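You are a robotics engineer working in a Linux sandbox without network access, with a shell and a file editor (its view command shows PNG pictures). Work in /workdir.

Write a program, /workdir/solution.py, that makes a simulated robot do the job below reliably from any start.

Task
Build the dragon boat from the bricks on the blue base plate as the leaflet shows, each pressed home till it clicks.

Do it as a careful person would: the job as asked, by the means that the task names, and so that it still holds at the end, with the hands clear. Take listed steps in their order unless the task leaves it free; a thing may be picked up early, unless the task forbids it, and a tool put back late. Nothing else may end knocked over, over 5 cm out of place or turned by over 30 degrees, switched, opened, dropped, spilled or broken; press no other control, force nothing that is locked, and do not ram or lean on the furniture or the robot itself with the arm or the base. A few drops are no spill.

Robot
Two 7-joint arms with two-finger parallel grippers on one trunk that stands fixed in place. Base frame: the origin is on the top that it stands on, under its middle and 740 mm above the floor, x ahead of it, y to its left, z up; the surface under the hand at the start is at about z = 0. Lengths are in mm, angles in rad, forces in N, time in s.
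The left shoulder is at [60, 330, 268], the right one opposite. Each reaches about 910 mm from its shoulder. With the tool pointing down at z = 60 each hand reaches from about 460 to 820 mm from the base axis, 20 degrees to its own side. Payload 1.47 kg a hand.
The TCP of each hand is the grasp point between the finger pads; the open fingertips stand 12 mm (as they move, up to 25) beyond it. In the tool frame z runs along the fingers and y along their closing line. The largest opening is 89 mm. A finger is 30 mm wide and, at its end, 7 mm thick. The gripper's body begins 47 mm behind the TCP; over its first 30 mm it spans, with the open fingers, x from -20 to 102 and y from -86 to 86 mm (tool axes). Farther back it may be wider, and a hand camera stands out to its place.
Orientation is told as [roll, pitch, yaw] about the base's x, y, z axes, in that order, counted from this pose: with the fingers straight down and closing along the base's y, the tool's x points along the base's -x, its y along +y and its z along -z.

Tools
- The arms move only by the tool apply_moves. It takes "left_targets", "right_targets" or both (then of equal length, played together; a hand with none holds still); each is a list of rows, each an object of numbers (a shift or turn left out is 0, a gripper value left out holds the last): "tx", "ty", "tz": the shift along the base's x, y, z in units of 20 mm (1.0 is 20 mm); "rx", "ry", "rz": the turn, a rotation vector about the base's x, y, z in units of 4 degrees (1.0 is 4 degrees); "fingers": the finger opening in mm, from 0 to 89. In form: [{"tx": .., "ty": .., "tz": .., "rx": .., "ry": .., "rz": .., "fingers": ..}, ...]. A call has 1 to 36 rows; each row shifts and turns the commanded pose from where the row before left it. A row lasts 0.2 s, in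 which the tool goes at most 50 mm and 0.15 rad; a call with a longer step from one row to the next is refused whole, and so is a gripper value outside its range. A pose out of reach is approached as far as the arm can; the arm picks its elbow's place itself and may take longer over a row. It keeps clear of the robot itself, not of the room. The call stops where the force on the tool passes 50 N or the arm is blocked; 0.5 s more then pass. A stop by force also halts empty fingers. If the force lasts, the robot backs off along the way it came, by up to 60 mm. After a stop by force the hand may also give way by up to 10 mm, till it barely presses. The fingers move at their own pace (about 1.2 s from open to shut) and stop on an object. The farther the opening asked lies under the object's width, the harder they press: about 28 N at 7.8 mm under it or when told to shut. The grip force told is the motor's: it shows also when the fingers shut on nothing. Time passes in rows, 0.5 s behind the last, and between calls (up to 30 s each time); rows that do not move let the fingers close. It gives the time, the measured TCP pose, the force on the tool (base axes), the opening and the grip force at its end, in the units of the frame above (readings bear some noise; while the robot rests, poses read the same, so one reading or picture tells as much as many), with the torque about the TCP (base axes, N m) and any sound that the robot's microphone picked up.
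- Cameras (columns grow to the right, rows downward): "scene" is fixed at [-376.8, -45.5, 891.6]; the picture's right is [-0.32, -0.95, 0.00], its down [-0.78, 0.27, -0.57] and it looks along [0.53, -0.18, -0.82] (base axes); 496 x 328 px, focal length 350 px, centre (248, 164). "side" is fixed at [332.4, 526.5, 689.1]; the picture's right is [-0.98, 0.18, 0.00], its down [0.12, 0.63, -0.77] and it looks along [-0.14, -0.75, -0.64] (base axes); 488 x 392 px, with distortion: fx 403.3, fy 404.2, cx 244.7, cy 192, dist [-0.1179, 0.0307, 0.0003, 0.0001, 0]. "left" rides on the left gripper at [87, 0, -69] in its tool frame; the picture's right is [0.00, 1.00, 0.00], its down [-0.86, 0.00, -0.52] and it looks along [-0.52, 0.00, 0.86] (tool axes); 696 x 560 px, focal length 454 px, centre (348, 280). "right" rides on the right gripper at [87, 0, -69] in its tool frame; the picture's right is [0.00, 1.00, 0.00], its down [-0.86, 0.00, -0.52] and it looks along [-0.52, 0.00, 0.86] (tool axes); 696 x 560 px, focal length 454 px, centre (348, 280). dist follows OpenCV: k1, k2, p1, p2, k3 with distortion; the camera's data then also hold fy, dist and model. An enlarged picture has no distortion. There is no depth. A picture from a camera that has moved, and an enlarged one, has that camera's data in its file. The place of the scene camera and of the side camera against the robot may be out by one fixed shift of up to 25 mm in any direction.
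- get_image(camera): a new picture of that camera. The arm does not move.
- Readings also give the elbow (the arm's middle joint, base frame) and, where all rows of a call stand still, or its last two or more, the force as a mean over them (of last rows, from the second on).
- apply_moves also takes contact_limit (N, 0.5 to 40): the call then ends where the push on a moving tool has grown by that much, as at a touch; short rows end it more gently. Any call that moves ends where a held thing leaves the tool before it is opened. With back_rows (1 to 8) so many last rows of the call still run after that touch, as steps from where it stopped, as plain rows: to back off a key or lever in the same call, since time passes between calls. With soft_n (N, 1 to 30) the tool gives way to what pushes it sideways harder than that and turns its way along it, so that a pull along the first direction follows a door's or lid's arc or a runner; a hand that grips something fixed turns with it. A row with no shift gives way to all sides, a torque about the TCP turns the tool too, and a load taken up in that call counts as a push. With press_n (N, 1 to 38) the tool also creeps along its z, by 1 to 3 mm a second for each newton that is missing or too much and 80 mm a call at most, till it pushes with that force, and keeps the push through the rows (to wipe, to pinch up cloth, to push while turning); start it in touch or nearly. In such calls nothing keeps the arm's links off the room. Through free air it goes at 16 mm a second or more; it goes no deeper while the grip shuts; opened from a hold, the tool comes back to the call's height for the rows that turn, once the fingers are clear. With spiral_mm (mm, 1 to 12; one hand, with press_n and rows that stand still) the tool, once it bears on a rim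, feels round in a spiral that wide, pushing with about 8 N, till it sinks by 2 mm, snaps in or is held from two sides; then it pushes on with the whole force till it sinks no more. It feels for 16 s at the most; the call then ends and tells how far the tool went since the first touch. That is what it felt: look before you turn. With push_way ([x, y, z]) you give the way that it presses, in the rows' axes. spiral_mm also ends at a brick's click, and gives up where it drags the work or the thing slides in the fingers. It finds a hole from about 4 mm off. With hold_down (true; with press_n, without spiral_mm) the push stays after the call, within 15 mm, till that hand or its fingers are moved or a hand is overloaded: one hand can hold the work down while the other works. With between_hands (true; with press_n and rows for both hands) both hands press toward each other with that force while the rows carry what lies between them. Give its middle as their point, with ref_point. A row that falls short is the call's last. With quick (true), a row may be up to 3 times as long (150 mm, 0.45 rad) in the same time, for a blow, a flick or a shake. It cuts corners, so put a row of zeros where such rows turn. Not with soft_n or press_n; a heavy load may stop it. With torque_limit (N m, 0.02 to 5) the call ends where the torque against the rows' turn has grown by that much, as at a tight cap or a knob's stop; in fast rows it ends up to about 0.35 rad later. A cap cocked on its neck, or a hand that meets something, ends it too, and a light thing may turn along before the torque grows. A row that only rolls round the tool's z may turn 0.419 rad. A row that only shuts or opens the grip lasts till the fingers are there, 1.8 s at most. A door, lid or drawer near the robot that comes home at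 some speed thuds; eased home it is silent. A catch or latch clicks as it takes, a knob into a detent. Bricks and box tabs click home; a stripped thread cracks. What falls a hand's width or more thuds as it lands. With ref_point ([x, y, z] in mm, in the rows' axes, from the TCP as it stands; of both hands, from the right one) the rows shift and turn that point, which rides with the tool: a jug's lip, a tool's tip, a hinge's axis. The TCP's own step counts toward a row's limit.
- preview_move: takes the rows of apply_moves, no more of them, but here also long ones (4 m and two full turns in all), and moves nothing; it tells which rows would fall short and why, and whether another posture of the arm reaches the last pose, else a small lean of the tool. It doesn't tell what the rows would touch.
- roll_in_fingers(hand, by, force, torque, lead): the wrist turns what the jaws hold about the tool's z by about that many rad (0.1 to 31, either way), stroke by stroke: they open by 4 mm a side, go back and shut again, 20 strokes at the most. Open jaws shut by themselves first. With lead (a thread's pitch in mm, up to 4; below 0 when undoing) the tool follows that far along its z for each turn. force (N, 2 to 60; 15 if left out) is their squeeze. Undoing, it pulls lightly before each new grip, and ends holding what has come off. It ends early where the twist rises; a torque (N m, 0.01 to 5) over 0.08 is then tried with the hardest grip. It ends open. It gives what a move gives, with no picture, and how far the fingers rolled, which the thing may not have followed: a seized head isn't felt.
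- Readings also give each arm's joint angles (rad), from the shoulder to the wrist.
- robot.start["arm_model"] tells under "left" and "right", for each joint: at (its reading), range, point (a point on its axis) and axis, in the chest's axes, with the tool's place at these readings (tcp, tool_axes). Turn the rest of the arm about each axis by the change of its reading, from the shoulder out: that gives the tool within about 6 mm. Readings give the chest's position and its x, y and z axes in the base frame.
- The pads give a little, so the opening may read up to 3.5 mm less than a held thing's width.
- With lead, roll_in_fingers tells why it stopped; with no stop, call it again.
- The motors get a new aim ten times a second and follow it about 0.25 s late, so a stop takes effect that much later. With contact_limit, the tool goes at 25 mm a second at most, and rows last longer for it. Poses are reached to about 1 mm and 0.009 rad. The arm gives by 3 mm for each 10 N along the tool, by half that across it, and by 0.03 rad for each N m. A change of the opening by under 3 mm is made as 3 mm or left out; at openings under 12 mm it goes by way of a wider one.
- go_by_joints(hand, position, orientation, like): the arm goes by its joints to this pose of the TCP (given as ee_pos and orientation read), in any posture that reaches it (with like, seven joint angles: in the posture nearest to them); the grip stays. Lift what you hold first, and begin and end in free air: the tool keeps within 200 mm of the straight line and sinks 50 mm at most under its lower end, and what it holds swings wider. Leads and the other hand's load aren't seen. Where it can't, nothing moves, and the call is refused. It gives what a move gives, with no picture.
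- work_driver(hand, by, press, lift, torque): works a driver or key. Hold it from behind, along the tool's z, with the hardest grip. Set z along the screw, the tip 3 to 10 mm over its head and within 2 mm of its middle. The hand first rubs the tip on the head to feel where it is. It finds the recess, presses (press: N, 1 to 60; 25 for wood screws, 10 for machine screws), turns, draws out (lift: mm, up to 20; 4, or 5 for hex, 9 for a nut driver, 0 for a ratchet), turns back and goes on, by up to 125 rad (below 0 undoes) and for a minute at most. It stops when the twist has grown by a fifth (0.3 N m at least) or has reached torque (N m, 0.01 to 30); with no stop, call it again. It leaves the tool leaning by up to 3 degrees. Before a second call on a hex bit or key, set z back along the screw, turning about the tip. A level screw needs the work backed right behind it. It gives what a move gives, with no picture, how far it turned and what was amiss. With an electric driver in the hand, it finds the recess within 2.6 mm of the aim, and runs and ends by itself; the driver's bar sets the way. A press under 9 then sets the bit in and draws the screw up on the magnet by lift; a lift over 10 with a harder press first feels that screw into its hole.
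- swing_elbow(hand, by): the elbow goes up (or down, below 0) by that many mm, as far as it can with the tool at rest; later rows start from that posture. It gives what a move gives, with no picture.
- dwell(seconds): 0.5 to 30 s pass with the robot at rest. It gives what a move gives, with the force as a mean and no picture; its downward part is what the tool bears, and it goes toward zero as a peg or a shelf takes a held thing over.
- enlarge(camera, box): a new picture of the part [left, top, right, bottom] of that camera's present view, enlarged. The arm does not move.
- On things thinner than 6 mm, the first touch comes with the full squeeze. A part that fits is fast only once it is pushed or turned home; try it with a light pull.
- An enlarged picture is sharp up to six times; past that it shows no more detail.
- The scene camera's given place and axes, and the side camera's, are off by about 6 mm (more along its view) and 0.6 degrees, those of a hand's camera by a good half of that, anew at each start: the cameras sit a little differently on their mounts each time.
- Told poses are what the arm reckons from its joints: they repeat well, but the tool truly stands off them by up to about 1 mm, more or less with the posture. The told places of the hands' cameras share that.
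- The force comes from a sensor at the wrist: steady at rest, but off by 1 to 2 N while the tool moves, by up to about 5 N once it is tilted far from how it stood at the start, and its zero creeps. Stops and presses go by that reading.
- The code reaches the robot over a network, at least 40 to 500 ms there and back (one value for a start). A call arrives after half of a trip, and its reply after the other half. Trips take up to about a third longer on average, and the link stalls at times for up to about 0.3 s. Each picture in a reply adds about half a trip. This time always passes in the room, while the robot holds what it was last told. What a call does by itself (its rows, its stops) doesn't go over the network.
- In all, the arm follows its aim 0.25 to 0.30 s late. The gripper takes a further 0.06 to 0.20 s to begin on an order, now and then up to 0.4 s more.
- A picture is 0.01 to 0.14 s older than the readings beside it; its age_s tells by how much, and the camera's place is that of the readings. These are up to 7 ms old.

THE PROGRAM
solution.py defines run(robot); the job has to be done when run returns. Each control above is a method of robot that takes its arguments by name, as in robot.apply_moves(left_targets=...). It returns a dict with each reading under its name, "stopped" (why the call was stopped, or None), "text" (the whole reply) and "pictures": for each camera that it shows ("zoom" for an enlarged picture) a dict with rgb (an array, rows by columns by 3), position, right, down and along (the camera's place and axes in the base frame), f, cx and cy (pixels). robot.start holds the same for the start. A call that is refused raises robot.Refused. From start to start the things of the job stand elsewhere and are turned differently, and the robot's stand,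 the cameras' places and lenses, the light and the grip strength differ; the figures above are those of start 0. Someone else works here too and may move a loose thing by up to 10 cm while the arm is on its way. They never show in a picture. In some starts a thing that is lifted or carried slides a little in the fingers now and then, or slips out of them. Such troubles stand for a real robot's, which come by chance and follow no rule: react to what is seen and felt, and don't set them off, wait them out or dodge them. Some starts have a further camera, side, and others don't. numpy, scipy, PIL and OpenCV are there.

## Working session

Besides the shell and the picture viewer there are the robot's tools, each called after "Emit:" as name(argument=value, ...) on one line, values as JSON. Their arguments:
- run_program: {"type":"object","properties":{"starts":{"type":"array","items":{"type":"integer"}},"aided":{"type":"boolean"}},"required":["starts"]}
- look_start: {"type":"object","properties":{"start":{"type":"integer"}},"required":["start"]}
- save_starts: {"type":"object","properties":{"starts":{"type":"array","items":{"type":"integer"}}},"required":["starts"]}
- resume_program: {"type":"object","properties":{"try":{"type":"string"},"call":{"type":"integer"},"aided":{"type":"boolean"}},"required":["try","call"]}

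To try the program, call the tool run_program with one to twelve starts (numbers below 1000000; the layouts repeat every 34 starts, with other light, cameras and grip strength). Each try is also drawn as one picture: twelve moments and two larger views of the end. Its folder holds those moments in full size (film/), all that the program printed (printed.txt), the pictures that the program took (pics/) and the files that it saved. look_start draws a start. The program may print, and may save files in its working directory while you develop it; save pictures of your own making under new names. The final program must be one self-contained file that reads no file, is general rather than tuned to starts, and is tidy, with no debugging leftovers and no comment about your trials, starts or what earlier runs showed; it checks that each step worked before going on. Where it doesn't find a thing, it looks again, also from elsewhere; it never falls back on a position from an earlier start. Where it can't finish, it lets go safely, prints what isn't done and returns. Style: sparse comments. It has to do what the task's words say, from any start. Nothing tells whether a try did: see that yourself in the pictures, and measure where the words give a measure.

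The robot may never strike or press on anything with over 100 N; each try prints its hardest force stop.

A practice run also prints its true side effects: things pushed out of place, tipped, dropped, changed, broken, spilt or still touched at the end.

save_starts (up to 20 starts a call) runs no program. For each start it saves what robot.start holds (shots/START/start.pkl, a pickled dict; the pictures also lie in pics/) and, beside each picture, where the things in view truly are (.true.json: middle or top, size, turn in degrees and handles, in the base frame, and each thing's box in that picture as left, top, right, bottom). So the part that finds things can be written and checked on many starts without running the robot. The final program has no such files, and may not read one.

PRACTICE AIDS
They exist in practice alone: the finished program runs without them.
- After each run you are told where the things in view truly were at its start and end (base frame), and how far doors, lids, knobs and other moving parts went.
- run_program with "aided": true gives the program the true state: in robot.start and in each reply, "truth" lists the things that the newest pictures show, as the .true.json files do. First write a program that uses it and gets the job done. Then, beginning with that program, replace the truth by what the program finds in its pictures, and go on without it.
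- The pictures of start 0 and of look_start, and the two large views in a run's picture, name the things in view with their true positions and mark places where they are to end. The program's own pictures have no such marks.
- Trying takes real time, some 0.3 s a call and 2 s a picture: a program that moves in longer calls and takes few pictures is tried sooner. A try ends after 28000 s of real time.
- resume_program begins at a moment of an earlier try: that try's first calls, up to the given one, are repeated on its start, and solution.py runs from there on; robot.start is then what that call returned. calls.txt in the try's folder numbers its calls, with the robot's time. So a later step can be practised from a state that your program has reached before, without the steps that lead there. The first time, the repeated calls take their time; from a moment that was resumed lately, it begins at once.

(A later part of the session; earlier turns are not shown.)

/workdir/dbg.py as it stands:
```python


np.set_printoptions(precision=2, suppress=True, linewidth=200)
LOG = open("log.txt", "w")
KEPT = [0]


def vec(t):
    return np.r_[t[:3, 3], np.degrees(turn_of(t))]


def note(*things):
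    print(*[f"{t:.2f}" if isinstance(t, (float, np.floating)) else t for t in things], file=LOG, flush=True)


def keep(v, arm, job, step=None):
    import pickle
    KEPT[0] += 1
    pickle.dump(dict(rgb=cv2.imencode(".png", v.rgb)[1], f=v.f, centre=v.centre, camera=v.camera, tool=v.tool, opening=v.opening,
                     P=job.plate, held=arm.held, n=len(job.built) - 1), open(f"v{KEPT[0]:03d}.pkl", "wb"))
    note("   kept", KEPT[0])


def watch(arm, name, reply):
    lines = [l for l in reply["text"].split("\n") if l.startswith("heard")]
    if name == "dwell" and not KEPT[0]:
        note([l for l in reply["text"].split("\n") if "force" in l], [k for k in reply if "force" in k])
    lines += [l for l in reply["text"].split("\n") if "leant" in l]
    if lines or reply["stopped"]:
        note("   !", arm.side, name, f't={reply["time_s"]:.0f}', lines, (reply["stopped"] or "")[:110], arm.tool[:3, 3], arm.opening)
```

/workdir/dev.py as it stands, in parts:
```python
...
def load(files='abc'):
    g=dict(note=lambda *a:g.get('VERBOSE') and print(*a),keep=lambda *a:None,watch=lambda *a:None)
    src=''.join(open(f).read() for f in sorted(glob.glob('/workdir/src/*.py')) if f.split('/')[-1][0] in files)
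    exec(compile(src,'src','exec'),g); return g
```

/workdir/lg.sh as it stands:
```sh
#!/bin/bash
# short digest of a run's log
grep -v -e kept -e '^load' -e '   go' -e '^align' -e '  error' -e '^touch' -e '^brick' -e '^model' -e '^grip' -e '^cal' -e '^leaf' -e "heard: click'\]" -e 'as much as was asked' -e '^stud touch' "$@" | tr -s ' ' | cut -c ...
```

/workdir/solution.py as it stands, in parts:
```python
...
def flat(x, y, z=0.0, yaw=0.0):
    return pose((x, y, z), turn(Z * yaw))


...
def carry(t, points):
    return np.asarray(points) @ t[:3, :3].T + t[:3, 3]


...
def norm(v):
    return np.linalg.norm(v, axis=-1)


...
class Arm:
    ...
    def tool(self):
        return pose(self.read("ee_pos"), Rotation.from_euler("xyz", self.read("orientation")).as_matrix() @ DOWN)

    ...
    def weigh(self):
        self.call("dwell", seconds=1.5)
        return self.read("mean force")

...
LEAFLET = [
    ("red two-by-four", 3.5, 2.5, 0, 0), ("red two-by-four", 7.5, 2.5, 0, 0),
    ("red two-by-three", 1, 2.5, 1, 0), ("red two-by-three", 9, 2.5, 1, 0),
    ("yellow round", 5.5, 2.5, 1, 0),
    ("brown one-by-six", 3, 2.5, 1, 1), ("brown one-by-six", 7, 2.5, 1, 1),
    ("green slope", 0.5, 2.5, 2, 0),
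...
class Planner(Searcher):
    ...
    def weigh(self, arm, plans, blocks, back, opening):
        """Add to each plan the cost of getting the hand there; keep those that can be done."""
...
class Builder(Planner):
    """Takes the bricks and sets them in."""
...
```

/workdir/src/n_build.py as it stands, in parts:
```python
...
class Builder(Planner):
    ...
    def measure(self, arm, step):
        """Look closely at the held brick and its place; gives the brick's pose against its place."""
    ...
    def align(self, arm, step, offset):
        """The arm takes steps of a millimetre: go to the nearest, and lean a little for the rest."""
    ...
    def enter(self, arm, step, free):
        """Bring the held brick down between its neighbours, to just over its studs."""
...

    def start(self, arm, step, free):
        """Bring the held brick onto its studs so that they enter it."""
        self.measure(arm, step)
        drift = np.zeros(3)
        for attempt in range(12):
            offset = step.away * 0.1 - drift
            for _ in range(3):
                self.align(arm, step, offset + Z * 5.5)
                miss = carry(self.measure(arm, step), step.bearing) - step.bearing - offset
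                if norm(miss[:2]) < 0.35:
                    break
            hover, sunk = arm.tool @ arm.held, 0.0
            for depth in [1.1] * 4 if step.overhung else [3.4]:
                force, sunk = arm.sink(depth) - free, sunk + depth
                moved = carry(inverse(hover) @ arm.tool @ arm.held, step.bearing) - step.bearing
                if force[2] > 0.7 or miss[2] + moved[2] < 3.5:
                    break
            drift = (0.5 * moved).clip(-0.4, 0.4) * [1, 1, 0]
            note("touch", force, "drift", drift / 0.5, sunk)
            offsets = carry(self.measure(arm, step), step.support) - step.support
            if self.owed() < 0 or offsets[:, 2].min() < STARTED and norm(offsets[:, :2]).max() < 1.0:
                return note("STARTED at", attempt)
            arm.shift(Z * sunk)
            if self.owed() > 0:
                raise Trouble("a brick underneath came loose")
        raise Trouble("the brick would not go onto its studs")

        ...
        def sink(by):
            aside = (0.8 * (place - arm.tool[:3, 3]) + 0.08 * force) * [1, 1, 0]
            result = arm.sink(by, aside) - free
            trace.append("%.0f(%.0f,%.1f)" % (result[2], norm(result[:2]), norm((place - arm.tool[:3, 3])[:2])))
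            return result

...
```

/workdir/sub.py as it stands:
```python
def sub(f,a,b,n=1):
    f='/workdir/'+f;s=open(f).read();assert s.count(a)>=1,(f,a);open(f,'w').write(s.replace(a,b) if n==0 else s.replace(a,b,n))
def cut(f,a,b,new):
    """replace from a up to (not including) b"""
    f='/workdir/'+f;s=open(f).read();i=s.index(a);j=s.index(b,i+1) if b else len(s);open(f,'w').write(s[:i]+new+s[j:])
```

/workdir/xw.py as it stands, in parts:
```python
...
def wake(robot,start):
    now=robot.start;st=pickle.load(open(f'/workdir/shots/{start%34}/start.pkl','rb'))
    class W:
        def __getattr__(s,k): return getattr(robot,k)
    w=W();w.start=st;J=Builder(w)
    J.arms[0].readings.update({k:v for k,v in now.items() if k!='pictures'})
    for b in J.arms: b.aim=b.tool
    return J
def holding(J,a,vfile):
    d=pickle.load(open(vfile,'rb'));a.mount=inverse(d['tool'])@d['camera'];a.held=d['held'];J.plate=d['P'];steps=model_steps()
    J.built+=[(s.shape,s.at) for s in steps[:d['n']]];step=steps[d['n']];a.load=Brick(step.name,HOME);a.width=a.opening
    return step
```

```bash
cd /workdir; grep -A70 'STEP green slope' runs/034_start2/log.txt | grep -v kept | tr -s ' ' | cut -c1-170; grep -h -e '^push' -e REFUSED -e '^model' runs/034_start2/log.txt | tr -s ' ' | cut -c1-260
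```

```text
STEP green slope right 3.34 [ 4.88 -0. 33.46 -179.1 0. 17.97]
 go right [-0.36 0.39 0.01 1.87 0.01 1.08 0.06]
brick [-0.52 2.05 -0.84 0.09 0.06 0.22] 0.79
grip 31.60 28.2
load [ 0.17 0.08 -0.93 0.09 -0.7 -0.1 ] 0.79 31.60
 go right [ 0.26 -0.65 0.02 2.81 -0.1 1.15 -0.53]
load [-0.35 0.09 -0.04 0.3 1.13 0.29] 0.68 31.60
model [ 0.72 1.42 -0.49 0.19 -0.08 -0.16] 0.94
load [-0.04 -0.04 0.01 -0.16 -0.03 -0.15] 0.70 31.60
 error [ 0.52 0.63 26.53 -0.29 -0.14 -0. ] 0.88
load [ 0.48 -0.04 -0.11 -0.1 -0.94 -0.06] 0.75 31.60
 error [ 1.02 0.61 6.39 -0.41 0.84 0.08] 0.88
align 2 [-0.03 -0.05 0. ] [-0.3 0.2 -0.1]
load [-0.49 -0.01 0.28 -0.04 0.43 -0.05] 0.71 31.60
 error [ 0.39 0.68 4.47 -0.25 -0.6 0.1 ] 0.88
align 3 [ 0.18 -0.18 0. ] [-0.4 -0.2 -0.1]
load [-0. 0.04 -0.03 0.15 0.11 0.11] 0.66 31.60
 error [ 0.59 0.67 4.2 -0.5 -1.27 -0.04] 0.84
align 0 [ 0.11 0.11 -0. ] [-0.2 -0.1 -0.1]
load [-0.08 0.03 -0.08 0.12 0.48 0.18] 0.68 31.60
 error [ 0.41 0.81 4.25 -0.13 -0.68 -0.24] 0.85
touch [-0.04 -0.1 1.37] drift [ 0.34 -0.23 -0. ] 1.10
load [ 0.18 -0.03 -0.04 -0.16 -0.46 -0.2 ] 0.77 31.60
 error [ 0.44 0.63 3.73 -0.26 -0.22 -0.02] 0.75
STARTED at 0
SEAT green slope 1
 go right [-0.24 -0.11 -0.02 2.53 0.27 1.31 -1.26]
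model [ 0.2 0.05 0.38 0.04 -0.09 0.1 ] 0.79
pinch right 60.19 [ -4. -5.87 9.94 -144.48 -0. -0. ]
 squeeze 41.60 0.0 [ 0. -0.2 0.2]
 squeeze 38.40 0.2 [ 0.1 -0.4 0.2]
 ! right apply_moves t=553 ['heard: pop'] stopped in row 2 (right hand): the held thing left the tool; the commanded pose is now the measured one [ 273.6 -306. 56. ] 44.8
 squeeze 44.80 0.1 [ 0.1 -0.3 -0.1]
 squeeze 34.80 27.4 [-0.2 -0.8 1.5]
SEAT red two-by-three 2
 go left [ 1.2 0.69 0. 1.29 0. 1.17 -1.09]
model [ 0.99 5.38 0.4 -0.13 0. -1.83] 0.78
 ! left apply_moves t=577 ['heard: click'] [ 289.4 -269.1 73.6] 0.00
push -0(0,0.3) -0(0,0.4) 2(1,0.1) 5(2,0.4) 7(2,0.2) 8(2,0.2) 9(2,0.0) 10(2,0.0) 13(4,0.3) 13(2,0.3) 15(3,0.3) 16(2,0.2) 18(3,0.2) 10(3,0.2) 6(3,1.2) 5(0,1.6) 3(1,1.2) 1(1
SEAT green slope 1
 go right [-0.23 -0.14 -0.03 2.56 0.29 1.3 -1.24]
model [-0.77 1.74 -0.19 0.22 -0.1 0.11] 0.81
pinch right 60.19 [ -4. -5.87 9.94 -144.48 -0. -0. ]
 squeeze 40.80 0.1 [ 0. -0.4 0.2]
 squeeze 38.00 0.6 [ 0.2 -0.4 0.1]
 squeeze 36.00 2.2 [ 0. -0.3 0.7]
 ! right apply_moves t=610 ['heard: pop'] [ 266.2 -299.6 57.6] 34.40
 squeeze 34.40 26.5 [-0.2 -1.2 4.6]
SEAT red two-by-three 2
 go left [ 1.21 0.66 0. 1.34 0. 1.15 -1.12]
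TROUBLE the plate has been moved
 go right [ 0.35 -0.3 0. 1.35 0. 1.94 0. ]
lookout right [ 0.35 -0.3 -0. 1.35 -0. 1.94 0. ] 524
FOUND {'name': 'green two-by-two sloped brick', 'centre': [304.0, -365.0, 6.0], 'size': [32.0, 32.0, 23.0], 'yaw': -112.0, 'tilt': 140, 'foot_top_z': [-13.0, 26.0]}
model [ 0.89 -0.69 0.46 -0.08 -0.02 0.43] 0.98
push 5(1,0.5) 8(3,0.6) 11(3,0.6) 14(4,0.6) 15(2,0.5) 18(4,0.8) 16(1,0.6) 9(3,0.2) 7(2,1.5) 5(1,1.6) 4(2,1.3) 2(1,1.2) | 0 1.78 [-0.58 -0.67 0.75]
model [ 1.69 1.27 -0.17 -0.06 -0.14 -0.29] 0.96
push 6(2,0.3) 10(2,0.6) 13(2,0.6) 16(5,0.7) 18(4,0.5) 19(4,0.4) 21(3,0.5) 23(3,0.5) 25(3,0.4) 27(4,0.4) 14(3,0.2) 10(1,2.2) 6(1,2.6) 4(1,2.2) 3(1,1.4) 1(0,0.4) | 0 0.92 [-0.15 0.53 -0.29]
model [-0.44 2.05 -0.09 0.36 -0.2 -0.17] 0.97
push 11(2,0.4) 14(4,0.4) 16(4,0.4) 1(1,2.9) | 1 5.48 [-0.61 -0.35 0.46]
model [-0.14 0.76 0.68 -0.46 -0.01 -0.27] 0.79
push -0(0,0.1) 3(1,0.7) 5(0,0.4) 5(0,0.4) 5(0,0.2) 3(1,0.4) 1(0,1.1) | 0 2.84 [-0.25 0.06 0.53]
REFUSED the robot refused a move: it found no way there; nothing moved [ 2.22 -1.23 -0.19 3.02 -0.05 0.99 -0.04] [ 2.26 -1.24 -0.23 3.02 -0.1 0.99 0. ] [ 2.01 -1.8 -0.08 3.11 0.05 0.91 -0.17] [ -80.3 -121.5 212. ] [ -56.87 -102.11 328.91]
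REFUSED the robot refused a move: it found no way there; nothing moved [ 2.14 -1.52 -0.16 3.06 -0.03 0.95 -0.08] [ 2.14 -1.52 -0.15 3.06 -0.03 0.95 -0.08] [ 2.01 -1.8 -0.08 3.11 0.05 0.91 -0.17] [ -73.8 -107.3 270.4] [ -56.87 -102.11 328.91]
model [-0.68 3. -0.77 0.24 -0.1 -0.37] 0.99
push 10(2,0.4) 10(2,0.2) 13(3,0.3) 4(1,0.2) 0(0,1.4) | 0 2.90 [-0.18 -0.01 0.12]
model [-1.47 0.51 0.37 0.08 -0.25 -0.03] 0.97
push 8(3,0.3) 8(1,0.5) 12(3,0.7) 2(1,1.5) 1(0,1.2) | 0 2.35 [-0.17 -0.47 0.48]
model [-0.58 -0.56 0.68 -0.22 0.15 0.07] 0.95
push 3(0,0.1) 4(1,0.1) 5(2,0.0) 4(1,0.3) 4(1,0.2) 6(1,0.2) 3(1,0.0) 2(1,0.8) 1(1,0.4) | 1 1.80 [-0.08 -0.16 0.16]
model [ 1.18 -0.05 -0.04 -0.24 -0.23 -0.03] 0.88
push 0(0,0.3) 0(0,0.8) 2(1,1.0) 4(1,0.5) 3(1,0.1) 3(1,0.4) 1(1,0.9) | 0 3.14 [0.37 0.25 0.08]
model [ 1.09 -0.43 -0.01 -0.22 -0.24 0.3 ] 0.92
push 4(1,0.1) 4(1,0.1) 6(2,0.1) 3(1,0.1) 2(1,0.6) | 1 4.80 [ 0.22 -0.26 1.25]
model [ 0.55 0.33 -0.08 -0.11 0.1 -0.07] 0.83
push -0(0,0.2) 2(1,0.3) 4(1,0.8) 5(1,0.8) 5(1,0.4) 3(2,0.2) 3(1,0.9) 1(1,1.1) | 0 3.45 [ 0.07 0.15 -0.09]
model [ 0.72 1.42 -0.49 0.19 -0.08 -0.16] 0.94
model [ 0.2 0.05 0.38 0.04 -0.09 0.1 ] 0.79
model [ 0.99 5.38 0.4 -0.13 0. -1.83] 0.78
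push -0(0,0.3) -0(0,0.4) 2(1,0.1) 5(2,0.4) 7(2,0.2) 8(2,0.2) 9(2,0.0) 10(2,0.0) 13(4,0.3) 13(2,0.3) 15(3,0.3) 16(2,0.2) 18(3,0.2) 10(3,0.2) 6(3,1.2) 5(0,1.6) 3(1,1.2) 1(1,0.2) | 1 2.96 [-0.07 0.12 0.12]
model [-0.77 1.74 -0.19 0.22 -0.1 0.11] 0.81
```

```bash
cd /workdir && grep -A300 'STEP brown' runs/034_start0/log.txt > a.txt; W=230 ./lg.sh a.txt | uniq | head -50; grep -A40 'STEP green slope' a.txt | grep -v kept | tr -s ' ' | cut -c1-150 | head -34
```

```text
STEP brown one-by-six right 9.36 [ 44.73 0. 34.69 -0. -157.08 -0. ]
STARTED at 0
push 4(1,0.2) 6(1,0.3) -1(0,0.8) | 1 4.01 [-0.15 0.14 0.5 ]
SEAT brown one-by-six 1
push 0(0,0.3) 2(1,0.1) 11(3,0.3) -0(0,0.4) | 0 5.39 [-0.21 0.14 0.2 ]
RELAY left 9.93 14.34 [ -4.96 0. 30.87 0. 168.54 0. ]
REFUSED the robot refused a move: it found no way there; nothing moved [ 2.5 -0.52 0.04 1.55 0.01 2.4 -1.43] [ 2.57 -0.52 0. 1.55 0. 2.4 -1.39] [ 2.57 -0.53 0. 1.04 0. 3.06 -1.39] [-72.3 245.2 531.5] [ 88.87 348.55 628.02]
REFUSED the robot refused a move: it found no way there; nothing moved [ 2.52 -0.52 0.02 1.29 -0.01 2.73 -1.43] [ 2.57 -0.52 0. 1.3 0. 2.73 -1.39] [ 2.57 -0.53 0. 1.04 0. 3.06 -1.39] [ 2.5 293.8 589.9] [ 88.87 348.55 628.02]
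REFUSED the robot refused a move: it found no way there; nothing moved [ 2.52 -0.52 0.02 1.17 -0.02 2.89 -1.45] [ 2.57 -0.52 0. 1.17 0. 2.89 -1.39] [ 2.57 -0.53 0. 1.04 0. 3.06 -1.39] [ 44.8 320.5 611.2] [ 88.87 348.55 628.02]
TROUBLE the robot refused a move: it found no way there; nothing moved
REFUSED the robot refused a move: it found no way there; nothing moved [ 1.82 -0.6 0.18 0.5 0.04 2.44 -1.09] [ 1.82 -0.61 0.17 0.52 0.04 2.43 -1.09] [ 1.18 -0.45 0.13 0.95 -0.04 2.03 -0.27] [ 6.8 354.8 752.2] [103.98 112.03 732.48
TROUBLE the brick can't be set in as it is held
STEP brown one-by-six right 6.34 [ 35. 0. 31.99 0. 180. 0. ]
STARTED at 0
push 6(2,0.4) 1(0,1.2) | 1 4.80 [-0.35 0.1 -0.05]
SEAT brown one-by-six 1
push -0(0,0.4) 4(1,0.9) 4(1,0.6) 5(1,0.3) 5(1,0.4) 2(1,1.5) -0(0,1.1) | 0 3.22 [ 0.49 -0.45 -0.06]
STEP green slope right 12.70 [ 9.57 -0. 34.3 -176.41 0. 35.76]
STARTED at 0
SEAT green slope 1
pinch right 57.69 [ 0.43 5.54 9.49 143.52 -5.78 -18.03]
 squeeze 47.10 12.4 [ 0.4 -0.4 -1.3]
 ! right apply_moves t=754 ['heard: pop'] [ 116.3 -237. 54.8] 46.80
 squeeze 46.80 26.2 [ 0.4 0.1 -1.2]
 squeeze 46.80 26.0 [ 0.2 -0.1 -1. ]
 squeeze 46.80 25.7 [ 0.3 -0.3 -1.1]
SEAT red two-by-three 2
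TROUBLE no hand can reach the brick to press it home
SEAT green slope 2
pinch right 57.69 [ 0.43 5.54 9.49 143.52 -5.78 -18.03]
 ! right apply_moves t=791 ['heard: click, pop'] [ 117.3 -237.7 54.8] 47.10
 squeeze 47.10 14.3 [ 0.2 -0.3 -1.1]
SEAT red two-by-three 2
TROUBLE no hand can reach the brick to press it home
SEAT green slope 2
pinch right 60.19 [ -4. 5.87 9.94 144.48 0. 0. ]
 squeeze 47.70 16.0 [ 0.5 -0.4 -1.3]
 squeeze 47.70 26.4 [ 0.4 -0.2 -1.7]
SEAT red two-by-three 1
TROUBLE no hand can reach the brick to press it home
SEAT green slope 1
pinch right 57.69 [ 0.43 5.54 9.49 143.52 -5.78 -18.03]
 squeeze 48.00 15.8 [ 0.1 -0.4 -0.9]
 squeeze 48.00 26.8 [ 0.2 -0.2 -1. ]
 squeeze 48.00 26.9 [ 0.1 -0.4 -1.1]
 squeeze 48.00 26.6 [ 0.3 -0.3 -1.2]
SEAT red two-by-three 1
TROUBLE no hand can reach the brick to press it home
SEAT green slope 1
pinch right 57.69 [ 0.43 5.54 9.49 143.52 -5.78 -18.03]
STEP green slope right 12.70 [ 9.57 -0. 34.3 -176.41 0. 35.76]
 go right [ 0.34 0.01 -0.07 2.47 -0.59 0.78 -1.08]
brick [-1.31 0.25 0.35 0.01 -0.05 -0.37] 0.84
grip 31.50 28.0
load [ 0.33 0.22 -0.59 0.64 -0.26 0.33] 0.71 31.50
 go right [ 0.39 -0.83 0.44 2.86 0.28 1.48 -0.16]
load [-0.01 -0.34 0.08 -1.08 -0.06 -0.55] 0.82 31.50
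model [-0.93 0.72 -0.02 0.09 -0.07 -0.09] 0.91
load [-0.03 0.03 0.03 0.13 -0.07 0.06] 0.86 31.50
 error [-0.75 0.35 26.96 -0.08 -0.12 0.01] 0.80
load [ 0.21 0.27 -0.04 0.89 -0.37 0.52] 0.78 31.50
 error [ 0.25 -0.12 6.88 0.74 0.5 -0.98] 0.85
align 1 [0.04 0.19 0. ] [ 0. -0.1 0. ]
load [-0. 0.01 -0.03 0. -0.01 -0.04] 0.78 31.50
 error [-0.57 0.21 4.75 0.83 -0.65 0.08] 0.86
align 2 [-0.06 -0.16 0. ] [-0.2 0.1 -0.1]
load [-0.01 0.02 0.01 0.07 0.01 0.04] 0.76 31.50
 error [-0.44 0.61 4.31 -1.02 -0.63 0.14] 0.85
align 2 [-0.05 -0.14 -0. ] [ 0.1 -0.1 -0.2]
load [ 0.09 -0.03 -0.16 -0.12 0.15 -0.07] 0.78 31.50
 error [-0.28 0.29 5.19 0.5 0.72 0.31] 0.86
touch [-0.8 -0.45 1.81] drift [ 0.12 0.16 -0. ] 2.20
load [ 0.01 -0.08 0.13 -0.22 -0.33 -0.13] 0.80 31.50
 error [-0.72 0.02 2.99 0.35 0.82 0.4 ] 0.78
STARTED at 0
SEAT green slope 1
 go right [ 1.51 -0.39 0.05 2.8 -0.17 1.38 1.02]
model [ 0.28 1. 0.03 0.13 -0.32 -0.1 ] 0.77
pinch right 57.69 [ 0.43 5.54 9.49 143.52 -5.78 -18.03]
 squeeze 47.10 12.4 [ 0.4 -0.4 -1.3]
 ! right apply_moves t=754 ['heard: pop'] [ 116.3 -237. 54.8] 46.80
 squeeze 46.80 26.2 [ 0.4 0.1 -1.2]
 squeeze 46.80 26.0 [ 0.2 -0.1 -1. ]
 squeeze 46.80 25.7 [ 0.3 -0.3 -1.1]
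```

```bash
cd /workdir && ls runs/034_start2/pics | tail -24 | tr '\n' ' '; cat sheet.py
```

```text
594_zoom.json 594_zoom.png 596_zoom.json 596_zoom.png 601_right.json 601_right.png 602_right.json 602_right.png 620_left.json 620_left.png 621_left.json 621_left.png 649_right.json 649_right.png 650_right.json 650_right.png 668_left.json 668_left.png 674_right.json 674_right.png 675_zoom.json 675_zoom.png 676_zoom.json 676_zoom.png import cv2,numpy as np,sys,glob
fs=sorted(sum([glob.glob(a) for a in sys.argv[3:]],[]));n=int(sys.argv[1]);w=int(sys.argv[2])
ims=[cv2.imread(f) for f in fs];h=int(w*ims[0].shape[0]/ims[0].shape[1]);ims=[cv2.resize(i,(w,h),interpolation=cv2.INTER_AREA) for i in ims]
while len(ims)%n: ims.append(0*ims[0])
cv2.imwrite('o.png',np.vstack([np.hstack(ims[i:i+n]) for i in range(0,len(ims),n)]))
```

```bash
cd /workdir && P=runs/034_start2/pics; python - <<'E'
import cv2,numpy as np
P='runs/034_start2/pics/'
ims=[cv2.imread(P+n+'.png') for n in ('594_zoom','596_zoom','601_right','620_left','649_right','668_left')]
ims=[cv2.resize(i,(520,418),interpolation=cv2.INTER_AREA) for i in ims]
cv2.imwrite('o.png',np.vstack([np.hstack(ims[:3]),np.hstack(ims[3:])]))
E
```

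```text
(no output)
```

View /workdir/o.png

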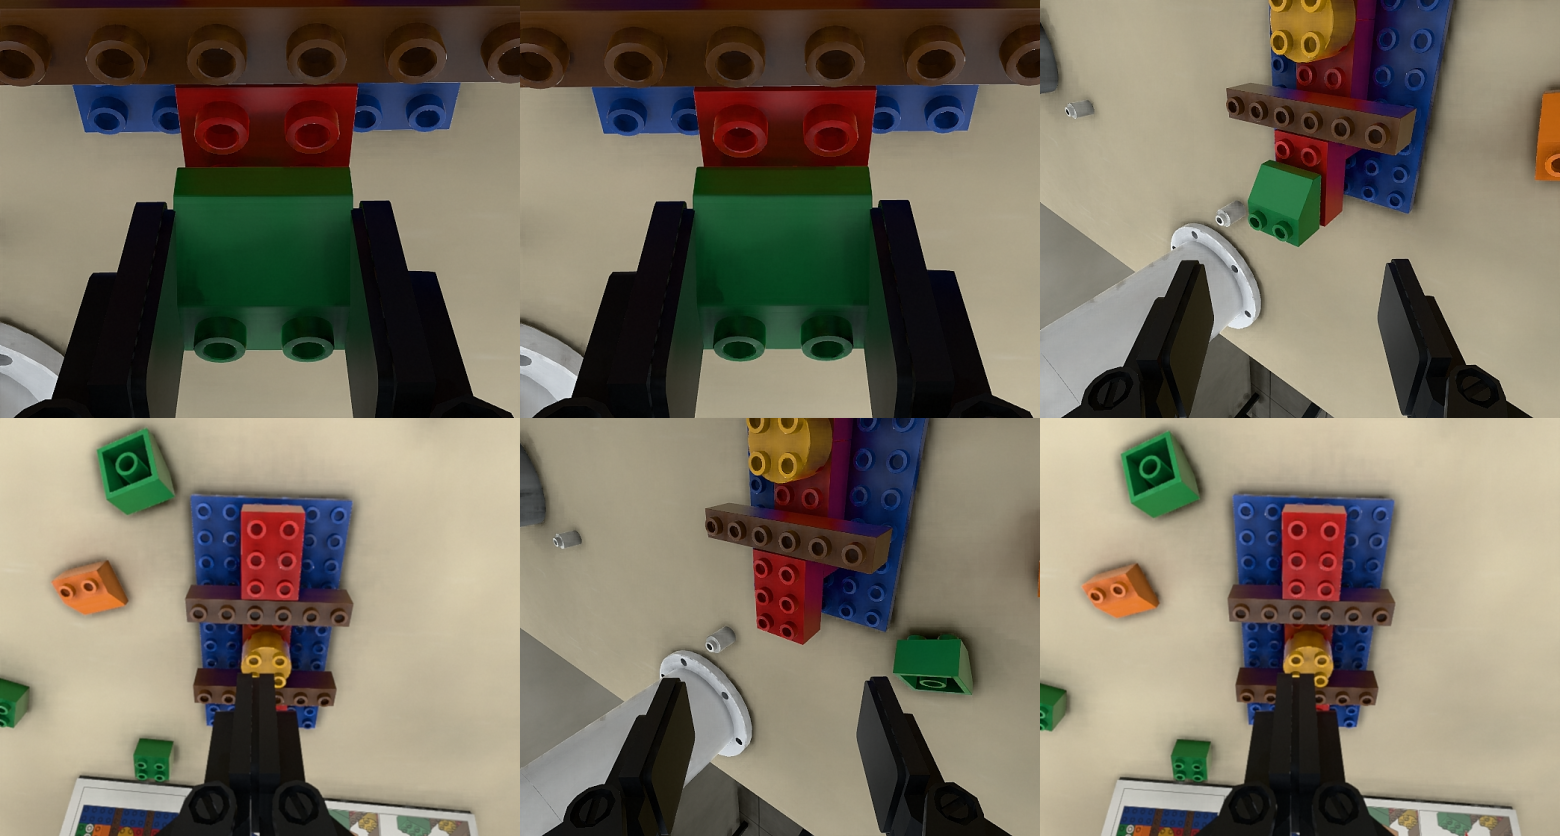

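```bash
cd /workdir && cat xw.py e11.py; sed -n '505,552p' runs/034_start2/calls.txt | tr '\n' ';'; grep -A24 'STEP green slope' runs/034_start2/log.txt | grep kept | tr '\n' ' '; ls runs/034_start2/pics | grep png | tail -24 | tr '\n' ' '
```

```text
import pickle
def wake(robot,start):
    now=robot.start;st=pickle.load(open(f'/workdir/shots/{start%34}/start.pkl','rb'))
    class W:
        def __getattr__(s,k): return getattr(robot,k)
    w=W();w.start=st;J=Builder(w)
    J.arms[0].readings.update({k:v for k,v in now.items() if k!='pictures'})
    for b in J.arms: b.aim=b.tool
    return J
def holding(J,a,vfile):
    d=pickle.load(open(vfile,'rb'));a.mount=inverse(d['tool'])@d['camera'];a.held=d['held'];J.plate=d['P'];steps=model_steps()
    J.built+=[(s.shape,s.at) for s in steps[:d['n']]];step=steps[d['n']];a.load=Brick(step.name,HOME);a.width=a.opening
    return step
def run(robot):
    J=wake(robot,3);L,R=J.arms;step=holding(J,L,'/workdir/runs/026_start3/v002.pkl')
    mv=L.move
    def move(*g,**k):
        r=mv(*g,**k);note('      off',L.tool[:3,3]-L.aim[:3,3],np.degrees(turn_of(L.tool@inverse(L.aim))),L.read('ft_force'));return r
    L.move=move
    for k in range(4):
        J.align(L,step,np.array([0,1.5,5.5]));J.lower(L,3.4);L.shift(Z*3.4)
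    L.move=mv
    J.start(L,step)
    for f,o in ((15,dict(soft_n=1)),(1.5,dict(soft_n=1)),(15,{}),(1.5,{}),(26,dict(soft_n=1)),(1.5,dict(soft_n=1)),(1,{})):
        try: r=L.play([{}]*6,press_n=f,push_way=[0,0,-1],**o)
        except Trouble as e: note(e);continue
        note(f,o,L.read('ft_force'),vec(L.tool))
    L.play([{'tz':.25},{}]);note(L.read('ft_force'),vec(L.tool))
505 496.5 s apply_moves;506 497.3 s apply_moves;507 498.1 s apply_moves;508 499.4 s apply_moves;509 502.2 s go_by_joints;510 503.8 s go_by_joints;511 505.9 s go_by_joints;512 507.4 s go_by_joints;513 508.6 s apply_moves;514 508.6 s get_image;515 508.7 s enlarge;516 510.0 s apply_moves;517 511.8 s apply_moves;518 513.4 s apply_moves;519 514.9 s apply_moves;520 515.0 s enlarge;521 517.2 s go_by_joints;522 518.6 s go_by_joints;523 518.6 s enlarge;524 518.8 s get_image;525 518.8 s get_image;526 520.4 s apply_moves;527 522.5 s dwell;528 522.5 s enlarge;529 524.5 s apply_moves;530 524.6 s enlarge;531 526.4 s apply_moves;532 527.1 s apply_moves;533 527.9 s apply_moves;534 528.7 s apply_moves;535 528.8 s enlarge;536 529.7 s apply_moves;537 530.5 s apply_moves;538 531.3 s apply_moves;539 532.1 s apply_moves;540 532.8 s apply_moves;541 532.9 s enlarge;542 533.9 s apply_moves;543 534.7 s apply_moves;544 534.7 s enlarge;545 535.7 s apply_moves;546 535.8 s enlarge;547 537.4 s apply_moves;548 538.5 s apply_moves;549 540.5 s go_by_joints;550 541.9 s apply_moves;551 541.9 s get_image;552 542.0 s get_image;   kept 53    kept 54    kept 55    kept 56 544_left.png 545_left.png 563_right.png 564_zoom.png 569_zoom.png 572_zoom.png 573_right.png 574_right.png 577_zoom.png 579_zoom.png 584_zoom.png 591_zoom.png 594_zoom.png 596_zoom.png 601_right.png 602_right.png 620_left.png 621_left.png 649_right.png 650_right.png 668_left.png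 674_right.png 675_zoom.png 676_zoom.png 
```

```bash
cd /workdir && cp runs/034_start2/v051.pkl /tmp/hold2.pkl && python - <<'E'
from sub import *
cut('src/n_build.py','    def start(self, arm, step, free):','            hover, sunk =','''    def hover(self, arm, step, offset):
        """Bring the held brick to just over its studs, without touching them; gives how high it is."""
        height = 6.0
        for _ in range(4):
            self.align(arm, step, offset + Z * height)
            misses = carry(self.measure(arm, step), step.support) - step.support - offset
            if misses[:, 2].min() < 4.8:
                height += 0.8
            elif norm(misses.mean(0)[:2]) < 0.35:
                break
        return misses[:, 2].mean()

    def start(self, arm, step, free):
        """Bring the held brick onto its studs so that they enter it."""
        self.measure(arm, step)
        drift = np.zeros(3)
        for attempt in range(12):
            height = self.hover(arm, step, step.away * 0.1 - drift)
''')
sub('src/n_build.py','''            for depth in [1.1] * 4 if step.overhung else [3.4]:''','''            for depth in [1.1] * 5 if step.overhung else [height - 2.2]:''')
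sub('src/n_build.py','miss[2] + moved[2] < 3.5','height + moved[2] < 3.2')
E
cat > e12.py <<'E'
def run(robot):
    J=wake(robot,2);L,R=J.arms;step=holding(J,R,'/tmp/hold2.pkl');J.leaflet=flat(511,-8,0,np.radians(-50))
    free=R.weigh();J.enter(R,step,free)
    for k in range(3):
        h=J.hover(R,step,0*Z);J.measure(R,step)
        for i in range(5):
            f=R.sink(1.1)-free;note('sink',f,R.tool[:3,3]);J.measure(R,step)
            if f[2]>.7: break
        note('weigh',R.weigh()-free)
        for i in range(4):
            f=R.sink(-1.1)-free;note('lift',R.weigh()-free,R.tool[:3,3]);e=J.measure(R,step)
        if e[2,3]<4.5: break
E
python - <<'E'
import pickle
for k in (49,50,51,52): print(k,pickle.load(open(f'/workdir/runs/034_start2/v{k:03d}.pkl','rb'))['n'])
E
cat src/*.py dbg.py xw.py e12.py > solution.py
```

```text
49 6
50 6
51 6
52 6
```

Emit:
resume_program(try="034_start2", call=527, aided=true)

```text
start 2: the program crashed; ended at 527 s after 2 calls; force stops 0; side effects: boat is still touched; picture: runs/035_start2/film.png
truly, at the start (base frame, mm): blue base plate middle [327.0, -247.0, 5.0], turned -131.0 degrees; red two-by-four brick middle [203.0, -17.0, 12.0], turned 180.0 degrees; red two-by-four brick middle [-16.0, 176.0, 12.0], turned 127.0 degrees; red two-by-three brick middle [665.0, -440.0, 12.0], turned 38.0 degrees; red two-by-three brick middle [-44.0, -171.0, 12.0], turned -53.0 degrees; yellow round brick middle [517.0, -631.0, 12.0], turned 75.0 degrees; brown one-by-six brick middle [299.0, -59.0, 12.0], turned 136.0 degrees; brown one-by-six brick middle [246.0, -134.0, 12.0], turned 17.0 degrees; green two-by-two sloped brick middle [512.0, -492.0, 12.0], turned -24.0 degrees; green two-by-two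 brick middle [486.0, -202.0, 12.0], turned 131.0 degrees; green two-by-three brick middle [528.0, -338.0, 12.0], turned 115.0 degrees; orange two-by-two sloped brick middle [384.0, -340.0, 12.0], turned 63.0 degrees; white round brick middle [33.0, -102.0, 12.0], turned -141.0 degrees; white round brick middle [159.0, -286.0, 12.0], turned 83.0 degrees; leaflet middle [511.0, -8.0, 133.0], turned -50.0 degrees
truly, at the end (base frame, mm): blue base plate middle [313.0, -261.0, 5.0], turned -131.0 degrees; red two-by-four brick middle [292.0, -285.0, 18.0], turned 49.0 degrees; red two-by-four brick middle [334.0, -237.0, 18.0], turned -131.0 degrees; red two-by-three brick middle [266.0, -315.0, 37.0], turned 49.0 degrees; red two-by-three brick middle [350.0, -219.0, 37.0], turned -131.0 degrees; yellow round brick middle [313.0, -261.0, 38.0], turned 139.0 degrees; brown one-by-six brick middle [287.0, -291.0, 38.0], turned -41.0 degrees; brown one-by-six brick middle [332.0, -243.0, 50.0], turned 139.0 degrees; green two-by-two sloped brick middle [272.0, -299.0, 83.0], turned 49.0 degrees; green two-by-two brick middle [486.0, -202.0, 12.0], turned 131.0 degrees; green two-by-three brick middle [528.0, -338.0, 12.0], turned 115.0 degrees; orange two-by-two sloped brick middle [384.0, -340.0, 12.0], turned 63.0 degrees; white round brick middle [33.0, -102.0, 12.0], turned -141.0 degrees; white round brick middle [159.0, -286.0, 12.0], turned 83.0 degrees; leaflet middle [511.0, -8.0, 133.0], turned -50.0 degrees
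Traceback (most recent call last):
  File "solution.py", line 1578, in run
    free=R.weigh();J.enter(R,step,free)
                   ~~~~~~~^^^^^^^^^^^^^
  File "solution.py", line 1336, in enter
    self.measure(arm, step)
    ~~~~~~~~~~~~^^^^^^^^^^^
  File "solution.py", line 1304, in measure
    raise Trouble("the model is not where it was")
<run_path>.Trouble: the model is not where it was
```

```bash
cd /workdir && cat > e12.py <<'E'
LEAFLET[:]=[LEAFLET[k] for k in (0,2,5,7)]
_start=Builder.start
def start(J,R,step,free):
    if not step.overhung: return _start(J,R,step,free)
    J.measure(R,step)
    for k in range(4):
        h=J.hover(R,step,0*Z);J.measure(R,step)
        for i in range(5):
            f=R.sink(1.1)-free;note('sink',f,R.tool[:3,3]);J.measure(R,step)
            if f[2]>.7: break
        note('weigh',R.weigh()-free)
        for i in range(4):
            f=R.sink(-1.1)-free;note('lift',R.weigh()-free,R.tool[:3,3]);e=J.measure(R,step)
        if e[2,3]<4.5: break
    for i in range(5):
        f=R.sink(1.1)-free;note('sink',f,R.tool[:3,3])
        if f[2]>.3: break
    J.measure(R,step)
Builder.start=start
E
cat src/*.py dbg.py e10.py e12.py > solution.py
```

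```text
(no output)
```

Emit:
run_program(starts=[2,6], aided=true)

```text
start 2: the program ran to its end; ended at 373 s after 385 calls; force stops 0; side effects: none; picture: runs/036_start2/film.png
truly, at the start (base frame, mm): blue base plate middle [327.0, -247.0, 5.0], turned -131.0 degrees; red two-by-four brick middle [203.0, -17.0, 12.0], turned 180.0 degrees; red two-by-four brick middle [-16.0, 176.0, 12.0], turned 127.0 degrees; red two-by-three brick middle [665.0, -440.0, 12.0], turned 38.0 degrees; red two-by-three brick middle [-44.0, -171.0, 12.0], turned -53.0 degrees; yellow round brick middle [517.0, -631.0, 12.0], turned 75.0 degrees; brown one-by-six brick middle [299.0, -59.0, 12.0], turned 136.0 degrees; brown one-by-six brick middle [246.0, -134.0, 12.0], turned 17.0 degrees; green two-by-two sloped brick middle [512.0, -492.0, 12.0], turned -24.0 degrees; green two-by-two brick middle [486.0, -202.0, 12.0], turned 131.0 degrees; green two-by-three brick middle [528.0, -338.0, 12.0], turned 115.0 degrees; orange two-by-two sloped brick middle [384.0, -340.0, 12.0], turned 63.0 degrees; white round brick middle [33.0, -102.0, 12.0], turned -141.0 degrees; white round brick middle [159.0, -286.0, 12.0], turned 83.0 degrees; leaflet middle [511.0, -8.0, 133.0], turned -50.0 degrees
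truly, at the end (base frame, mm): blue base plate middle [328.0, -242.0, 5.0], turned -130.0 degrees; red two-by-four brick middle [349.0, -218.0, 18.0], turned 50.0 degrees; red two-by-four brick middle [-16.0, 176.0, 12.0], turned 127.0 degrees; red two-by-three brick middle [374.0, -187.0, 37.0], turned 50.0 degrees; red two-by-three brick middle [-44.0, -171.0, 12.0], turned -53.0 degrees; yellow round brick middle [517.0, -631.0, 12.0], turned 75.0 degrees; brown one-by-six brick middle [354.0, -212.0, 37.0], turned 140.0 degrees; brown one-by-six brick middle [246.0, -134.0, 12.0], turned 17.0 degrees; green two-by-two sloped brick middle [380.0, -181.0, 57.0], turned -131.0 degrees; green two-by-two brick middle [486.0, -202.0, 12.0], turned 131.0 degrees; green two-by-three brick middle [528.0, -338.0, 12.0], turned 115.0 degrees; orange two-by-two sloped brick middle [384.0, -340.0, 12.0], turned 63.0 degrees; white round brick middle [33.0, -102.0, 12.0], turned -141.0 degrees; white round brick middle [159.0, -286.0, 12.0], turned 83.0 degrees

start 6: the program crashed; ended at 416 s after 397 calls; force stops 0; side effects: none; picture: runs/036_start6/film.png
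truly, at the start (base frame, mm): blue base plate middle [287.0, 25.0, 5.0], turned -89.0 degrees; red two-by-four brick middle [134.0, 100.0, 12.0], turned -145.0 degrees; red two-by-four brick middle [273.0, 251.0, 12.0], turned -100.0 degrees; red two-by-three brick middle [319.0, -152.0, 12.0], turned 121.0 degrees; red two-by-three brick middle [175.0, 408.0, 12.0], turned 84.0 degrees; yellow round brick middle [352.0, -251.0, 12.0], turned -23.0 degrees; brown one-by-six brick middle [153.0, -155.0, 12.0], turned -54.0 degrees; brown one-by-six brick middle [244.0, 183.0, 12.0], turned -1.0 degrees; green two-by-two sloped brick middle [325.0, -322.0, 12.0], turned 135.0 degrees; green two-by-two brick middle [226.0, -302.0, 12.0], turned 128.0 degrees; green two-by-three brick middle [232.0, -199.0, 12.0], turned -18.0 degrees; orange two-by-two sloped brick middle [177.0, -422.0, 12.0], turned -153.0 degrees; white round brick middle [334.0, 191.0, 12.0], turned -92.0 degrees; white round brick middle [199.0, 145.0, 12.0], turned -84.0 degrees; leaflet middle [537.0, -17.0, 133.0], turned -89.0 degrees
truly, at the end (base frame, mm): blue base plate middle [278.0, 23.0, 5.0], turned -87.0 degrees; red two-by-four brick middle [277.0, 55.0, 18.0], turned 93.0 degrees; red two-by-four brick middle [273.0, 251.0, 12.0], turned -100.0 degrees; red two-by-three brick middle [271.0, 99.0, 33.0], turned -79.0 degrees; red two-by-three brick middle [175.0, 408.0, 12.0], turned 84.0 degrees; yellow round brick middle [352.0, -251.0, 12.0], turned -23.0 degrees; brown one-by-six brick middle [153.0, -155.0, 12.0], turned -54.0 degrees; brown one-by-six brick middle [276.0, 63.0, 37.0], turned 2.0 degrees; green two-by-two sloped brick middle [268.0, 116.0, 45.0],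 turned -79.0 degrees; green two-by-two brick middle [226.0, -302.0, 12.0], turned 128.0 degrees; green two-by-three brick middle [232.0, -199.0, 12.0], turned -18.0 degrees; orange two-by-two sloped brick middle [177.0, -422.0, 12.0], turned -153.0 degrees; white round brick middle [334.0, 191.0, 12.0], turned -92.0 degrees; white round brick middle [199.0, 145.0, 12.0], turned -84.0 degrees
green slope: the plate has been moved
Traceback (most recent call last):
  File "solution.py", line 1622, in run
    for k in range(len(steps)): J.do_step(steps,k)
                                ~~~~~~~~~^^^^^^^^^
  File "solution.py", line 1514, in do_step
    self.search(steps[len(self.built) - 1:])
    ~~~~~~~~~~~^^^^^^^^^^^^^^^^^^^^^^^^^^^^^
  File "solution.py", line 1609, in search
    if t.get('tilt',0)>10 or c[2]>14: raise SystemError('tipped')
                                      ^^^^^^^^^^^^^^^^^^^^^^^^^^^
SystemError: tipped
```

```bash
cd /workdir; for s in 2 6; do grep -A150 'STEP green slope' runs/036_start$s/log.txt | grep -v -e kept -e '^load' -e '   go' | tr -s ' ' | cut -c1-130 | head -60; done
```

```text
STEP green slope right 1.76 [ 0. 0. 31.57 180. -0. 0. ]
brick [-0.27 2.03 -0.6 0.07 0.04 0.27] 0.85
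grip 31.60 28.1
model [ 0.3 0.23 -0.23 0.23 -0.16 0.01] 0.94
 error [-0.28 0.41 26.81 -0.16 0.07 0.13] 0.83
 error [ 0.02 0.19 6.54 -0.09 0.67 0.01] 0.84
align 3 [-0.2 -0.19 0. ] [-0.1 -0.3 -0.1]
 error [-0.06 0.05 5.12 -0.51 0.59 -0.14] 0.84
 error [ 0.03 0.01 5.2 -0.73 0.61 0.16] 0.84
sink [0.08 0.1 0.21] [ 381.4 -182. 80.1]
 error [ 0.03 0.06 4.2 -0.74 0.79 0.04] 0.85
sink [0.48 0.3 0.81] [ 381.4 -182. 79.4]
 error [-0.07 0.11 3.51 -0.52 1.05 -0.18] 0.85
weigh [0.49 0.33 1.05]
lift [ 0.18 -0.02 -0.02] [ 381.4 -182.3 80.1]
 error [-0.43 0.19 4.41 -0.67 0.95 -0.15] 0.83
lift [ 0.16 0. -0.03] [ 381.3 -182.1 81. ]
 error [-0.45 0.1 5.26 -0.89 0.92 0.19] 0.85
lift [ 0.12 0.02 -0.02] [ 381.4 -182.1 82.2]
 error [-0.56 0.34 6.23 -0.15 1.19 -0.73] 0.84
lift [ 0.23 0. -0.08] [ 381.3 -182.3 82.9]
 error [-0.5 0.24 7.12 -0.48 0.94 -0.37] 0.84
align 1 [ 0.01 -0.11 0. ] [-0.2 -0.1 -0.2]
 error [-0.03 0.23 6.18 -0.14 0.16 0.09] 0.85
 error [-0.09 -0.09 6.17 -1.1 0.16 1.14] 0.83
sink [ 0.28 0.1 -0.09] [ 381.2 -181.9 80.8]
 error [-0.08 -0.18 4.99 -1.42 -0.01 1.56] 0.85
sink [ 0.08 -0.1 0.01] [ 381.1 -181.9 79.7]
 error [ 0.05 -0.04 3.9 -0.98 -0.12 0.89] 0.87
sink [0.48 0.3 0.91] [ 381.4 -181.7 79.2]
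 error [-0.24 -0.01 3.35 -0.66 -0.01 0.59] 0.86
weigh [0.5 0.36 1.12]
lift [-0.26 -0.04 0.18] [ 381.2 -181.8 79.2]
 error [-0.3 0.12 3.25 -0.29 -0.31 -0.1 ] 0.86
lift [ 0.1 -0.16 -0.07] [ 381. -182.1 80.2]
 error [-0.2 0.05 4.3 -0.38 -0.26 0.07] 0.86
lift [ 0.18 -0.05 -0.01] [ 381.2 -182.2 81.3]
 error [-0.32 0.05 5.21 -0.52 -0.07 0.16] 0.85
lift [ 0.06 -0.08 -0.11] [ 381.2 -182. 82.4]
 error [-0.27 0.11 6.28 -0.29 0.09 -0.16] 0.87
align 1 [ 0.05 0.06 -0. ] [0.2 0. 0.1]
 error [-0.34 0.19 6.1 -0.02 -0.16 0.15] 0.86
align 2 [ 0.07 -0.12 0. ] [0.2 0. 0. ]
 error [-0.16 0.05 5.08 -0.68 -0.48 0.46] 0.88
 error [-0.24 -0.12 5.03 -1.12 -0.48 1.06] 0.87
sink [0.08 0. 0.11] [ 381.1 -182. 79.8]
 error [-0.06 -0.11 3.88 -1.03 -0.71 0.78] 0.86
sink [0.28 0.2 0.41] [ 381.3 -181.8 79.1]
 error [-0.33 0.02 3.21 -0.45 -0.37 0.03] 0.86
sink [-0.32 0. 2.11] [ 381.3 -181.7 78.8]
 error [-0.33 0.03 2.94 -0.49 -0.52 0.21] 0.86
weigh [-0.26 0.02 2.63]
lift [-0.09 -0.1 0.28] [ 381.3 -181.7 78.7]
 error [-0.4 0.04 2.82 -0.49 -0.61 0.16] 0.81
lift [ 0.15 -0.04 -0.7 ] [ 381.3 -181.7 79.5]
 error [-0.43 0.06 2.89 -0.47 -0.58 0.11] 0.84
lift [ 0.15 0.04 -0.73] [ 381.2 -181.9 80.4]
 error [-0.42 0.02 2.87 -0.58 -1.14 0.21] 0.83
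lift [ 0.06 0.01 -0.68] [ 381.2 -181.8 82. ]
 error [-0.35 0.04 3.12 -0.48 -1.38 0.09] 0.84
STEP green slope left 2.02 [ 0. 0. 31.57 0. 180. 0. ]
brick [ 0.79 -0.31 -1.2 0.19 0.01 0.41] 0.90
grip 31.50 27.8
model [ 0.85 -0.56 -0.7 -0.31 0.08 0.07] 0.83
 error [-0.28 -1.04 26.44 0.59 0.06 0.59] 0.79
 error [-0.94 -1.03 7.34 -0.21 0.06 -0.03] 0.80
align 3 [ 0.17 -0.04 0. ] [-0.1 0.4 0.6]
 error [-0.49 -0.97 7.21 0.17 -1.37 -0.22] 0.79
align 3 [ 0.19 0.06 -0. ] [ 0.3 -0.1 0. ]
 error [ 0.09 -0.73 6.63 -1.29 0.17 0.35] 0.80
align 2 [ 0.12 -0.11 -0. ] [-0.1 0.2 0.6]
 error [-0.44 -0.89 7.52 0.33 -1.15 0.34] 0.77
align 1 [ 0.01 -0.08 0. ] [ 0. -0.3 0.1]
 error [-0.03 -0.71 5.9 0.16 0.14 -0.08] 0.76
 error [-0.04 -0.75 5.95 0.14 0.13 -0.1 ] 0.78
sink [-0.11 -0.03 0.1 ] [282. 107. 80.1]
 error [-0.13 -0.71 5.1 0.05 -0.01 -0.21] 0.77
sink [-0.11 0.27 1.7 ] [282.1 106.9 79.6]
 error [ 0.01 -0.54 4.62 0.06 -0.07 -0.21] 0.80
weigh [0.28 0.26 2.01]
lift [-0.06 0.07 -0.01] [281.9 107.1 80.4]
 error [-0.1 -0.76 5.62 0.03 0.3 -0.22] 0.76
lift [-0.06 0.06 -0.05] [281.8 107.3 81.5]
 error [-0.11 -0.76 6.58 0.12 0.31 -0.2 ] 0.78
lift [-0.02 -0.02 -0.06] [282. 107.2 82.3]
 error [ 0.02 -0.69 7.58 -0.03 0.54 -0.3 ] 0.78
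lift [-0.06 0.06 -0.14] [281.9 107.2 83.4]
 error [ 0.19 -0.68 8.4 0.05 0.69 -0.23] 0.81
align 2 [-0.02 0.09 0. ] [ 0.2 -0.3 0.1]
 error [-0.47 -0.87 6.56 0.58 0.02 0.39] 0.78
align 1 [ 0. -0.12 0. ] [0.1 0. 0. ]
 error [-0.21 -1.03 6.31 0.26 -0.14 -0.16] 0.75
align 1 [-0.14 0.01 0. ] [-0.1 -0.1 -0.1]
 error [-0.44 -0.95 6.41 0.75 0.01 -0.11] 0.79
align 1 [-0.01 0.07 0. ] [0. 0. 0.]
 error [-0.25 -1.03 6.23 0.15 -0.2 -0.27] 0.79
 error [-0.32 -1.06 6.23 0.14 -0.24 -0.24] 0.77
sink [-0.01 0.07 0.2 ] [281.5 108. 79.8]
 error [-0.37 -1.11 5.03 0.09 -0.31 -0.35] 0.76
sink [ 0.29 -0.13 1.2 ] [281.8 107.9 79.2]
 error [-0.41 -0.97 4.51 0.21 -0.48 -0.22] 0.72
 ! left dwell t=283 ['heard: pop'] [281.6 108. 79.2] 31.50
weigh [ 0.33 -0.17 1.48]
lift [-0.16 0.06 0.02] [281.6 107.9 80.1]
 error [-0.43 -1.06 5.55 0.16 -0.22 -0.23] 0.75
lift [-0.01 -0.07 0.05] [281.9 107.7 81.3]
 error [-0.17 -1.13 6.45 0.31 0.03 -0.1 ] 0.73
lift [ 0.06 -0.04 -0.02] [281.7 107.9 82.3]
 error [-0.2 -1.02 7.38 0.25 -0.05 -0.1 ] 0.77
lift [0.01 0.01 0.01] [281.6 108.1 83. ]
 error [-0.59 -1.12 8.26 0.22 -0.62 -0.23] 0.79
align 3 [-0.14 -0.15 0. ] [ 0.2 -0.5 -0.2]
 error [ 0.02 -0.83 5.74 -0.19 1.46 0.45] 0.78
align 3 [ 0.02 -0.32 -0. ] [ 0.5 -0.2 -0.1]
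 error [-0.12 -0.52 5.57 -1.56 0.44 0.14] 0.74
align 0 [-0. 0.11 -0. ] [ 0.2 -0.1 -0.3]
 error [-0.2 -1. 5.17 0.17 -0.17 0.05] 0.74
align 2 [ 0.03 0.12 -0. ] [-0.1 0.1 -0.3]
 error [-0.48 -1.17 6.03 -0.26 0.46 0.07] 0.74
 error [-0.54 -1.2 5.95 -0.16 0.35 0.17] 0.76
```

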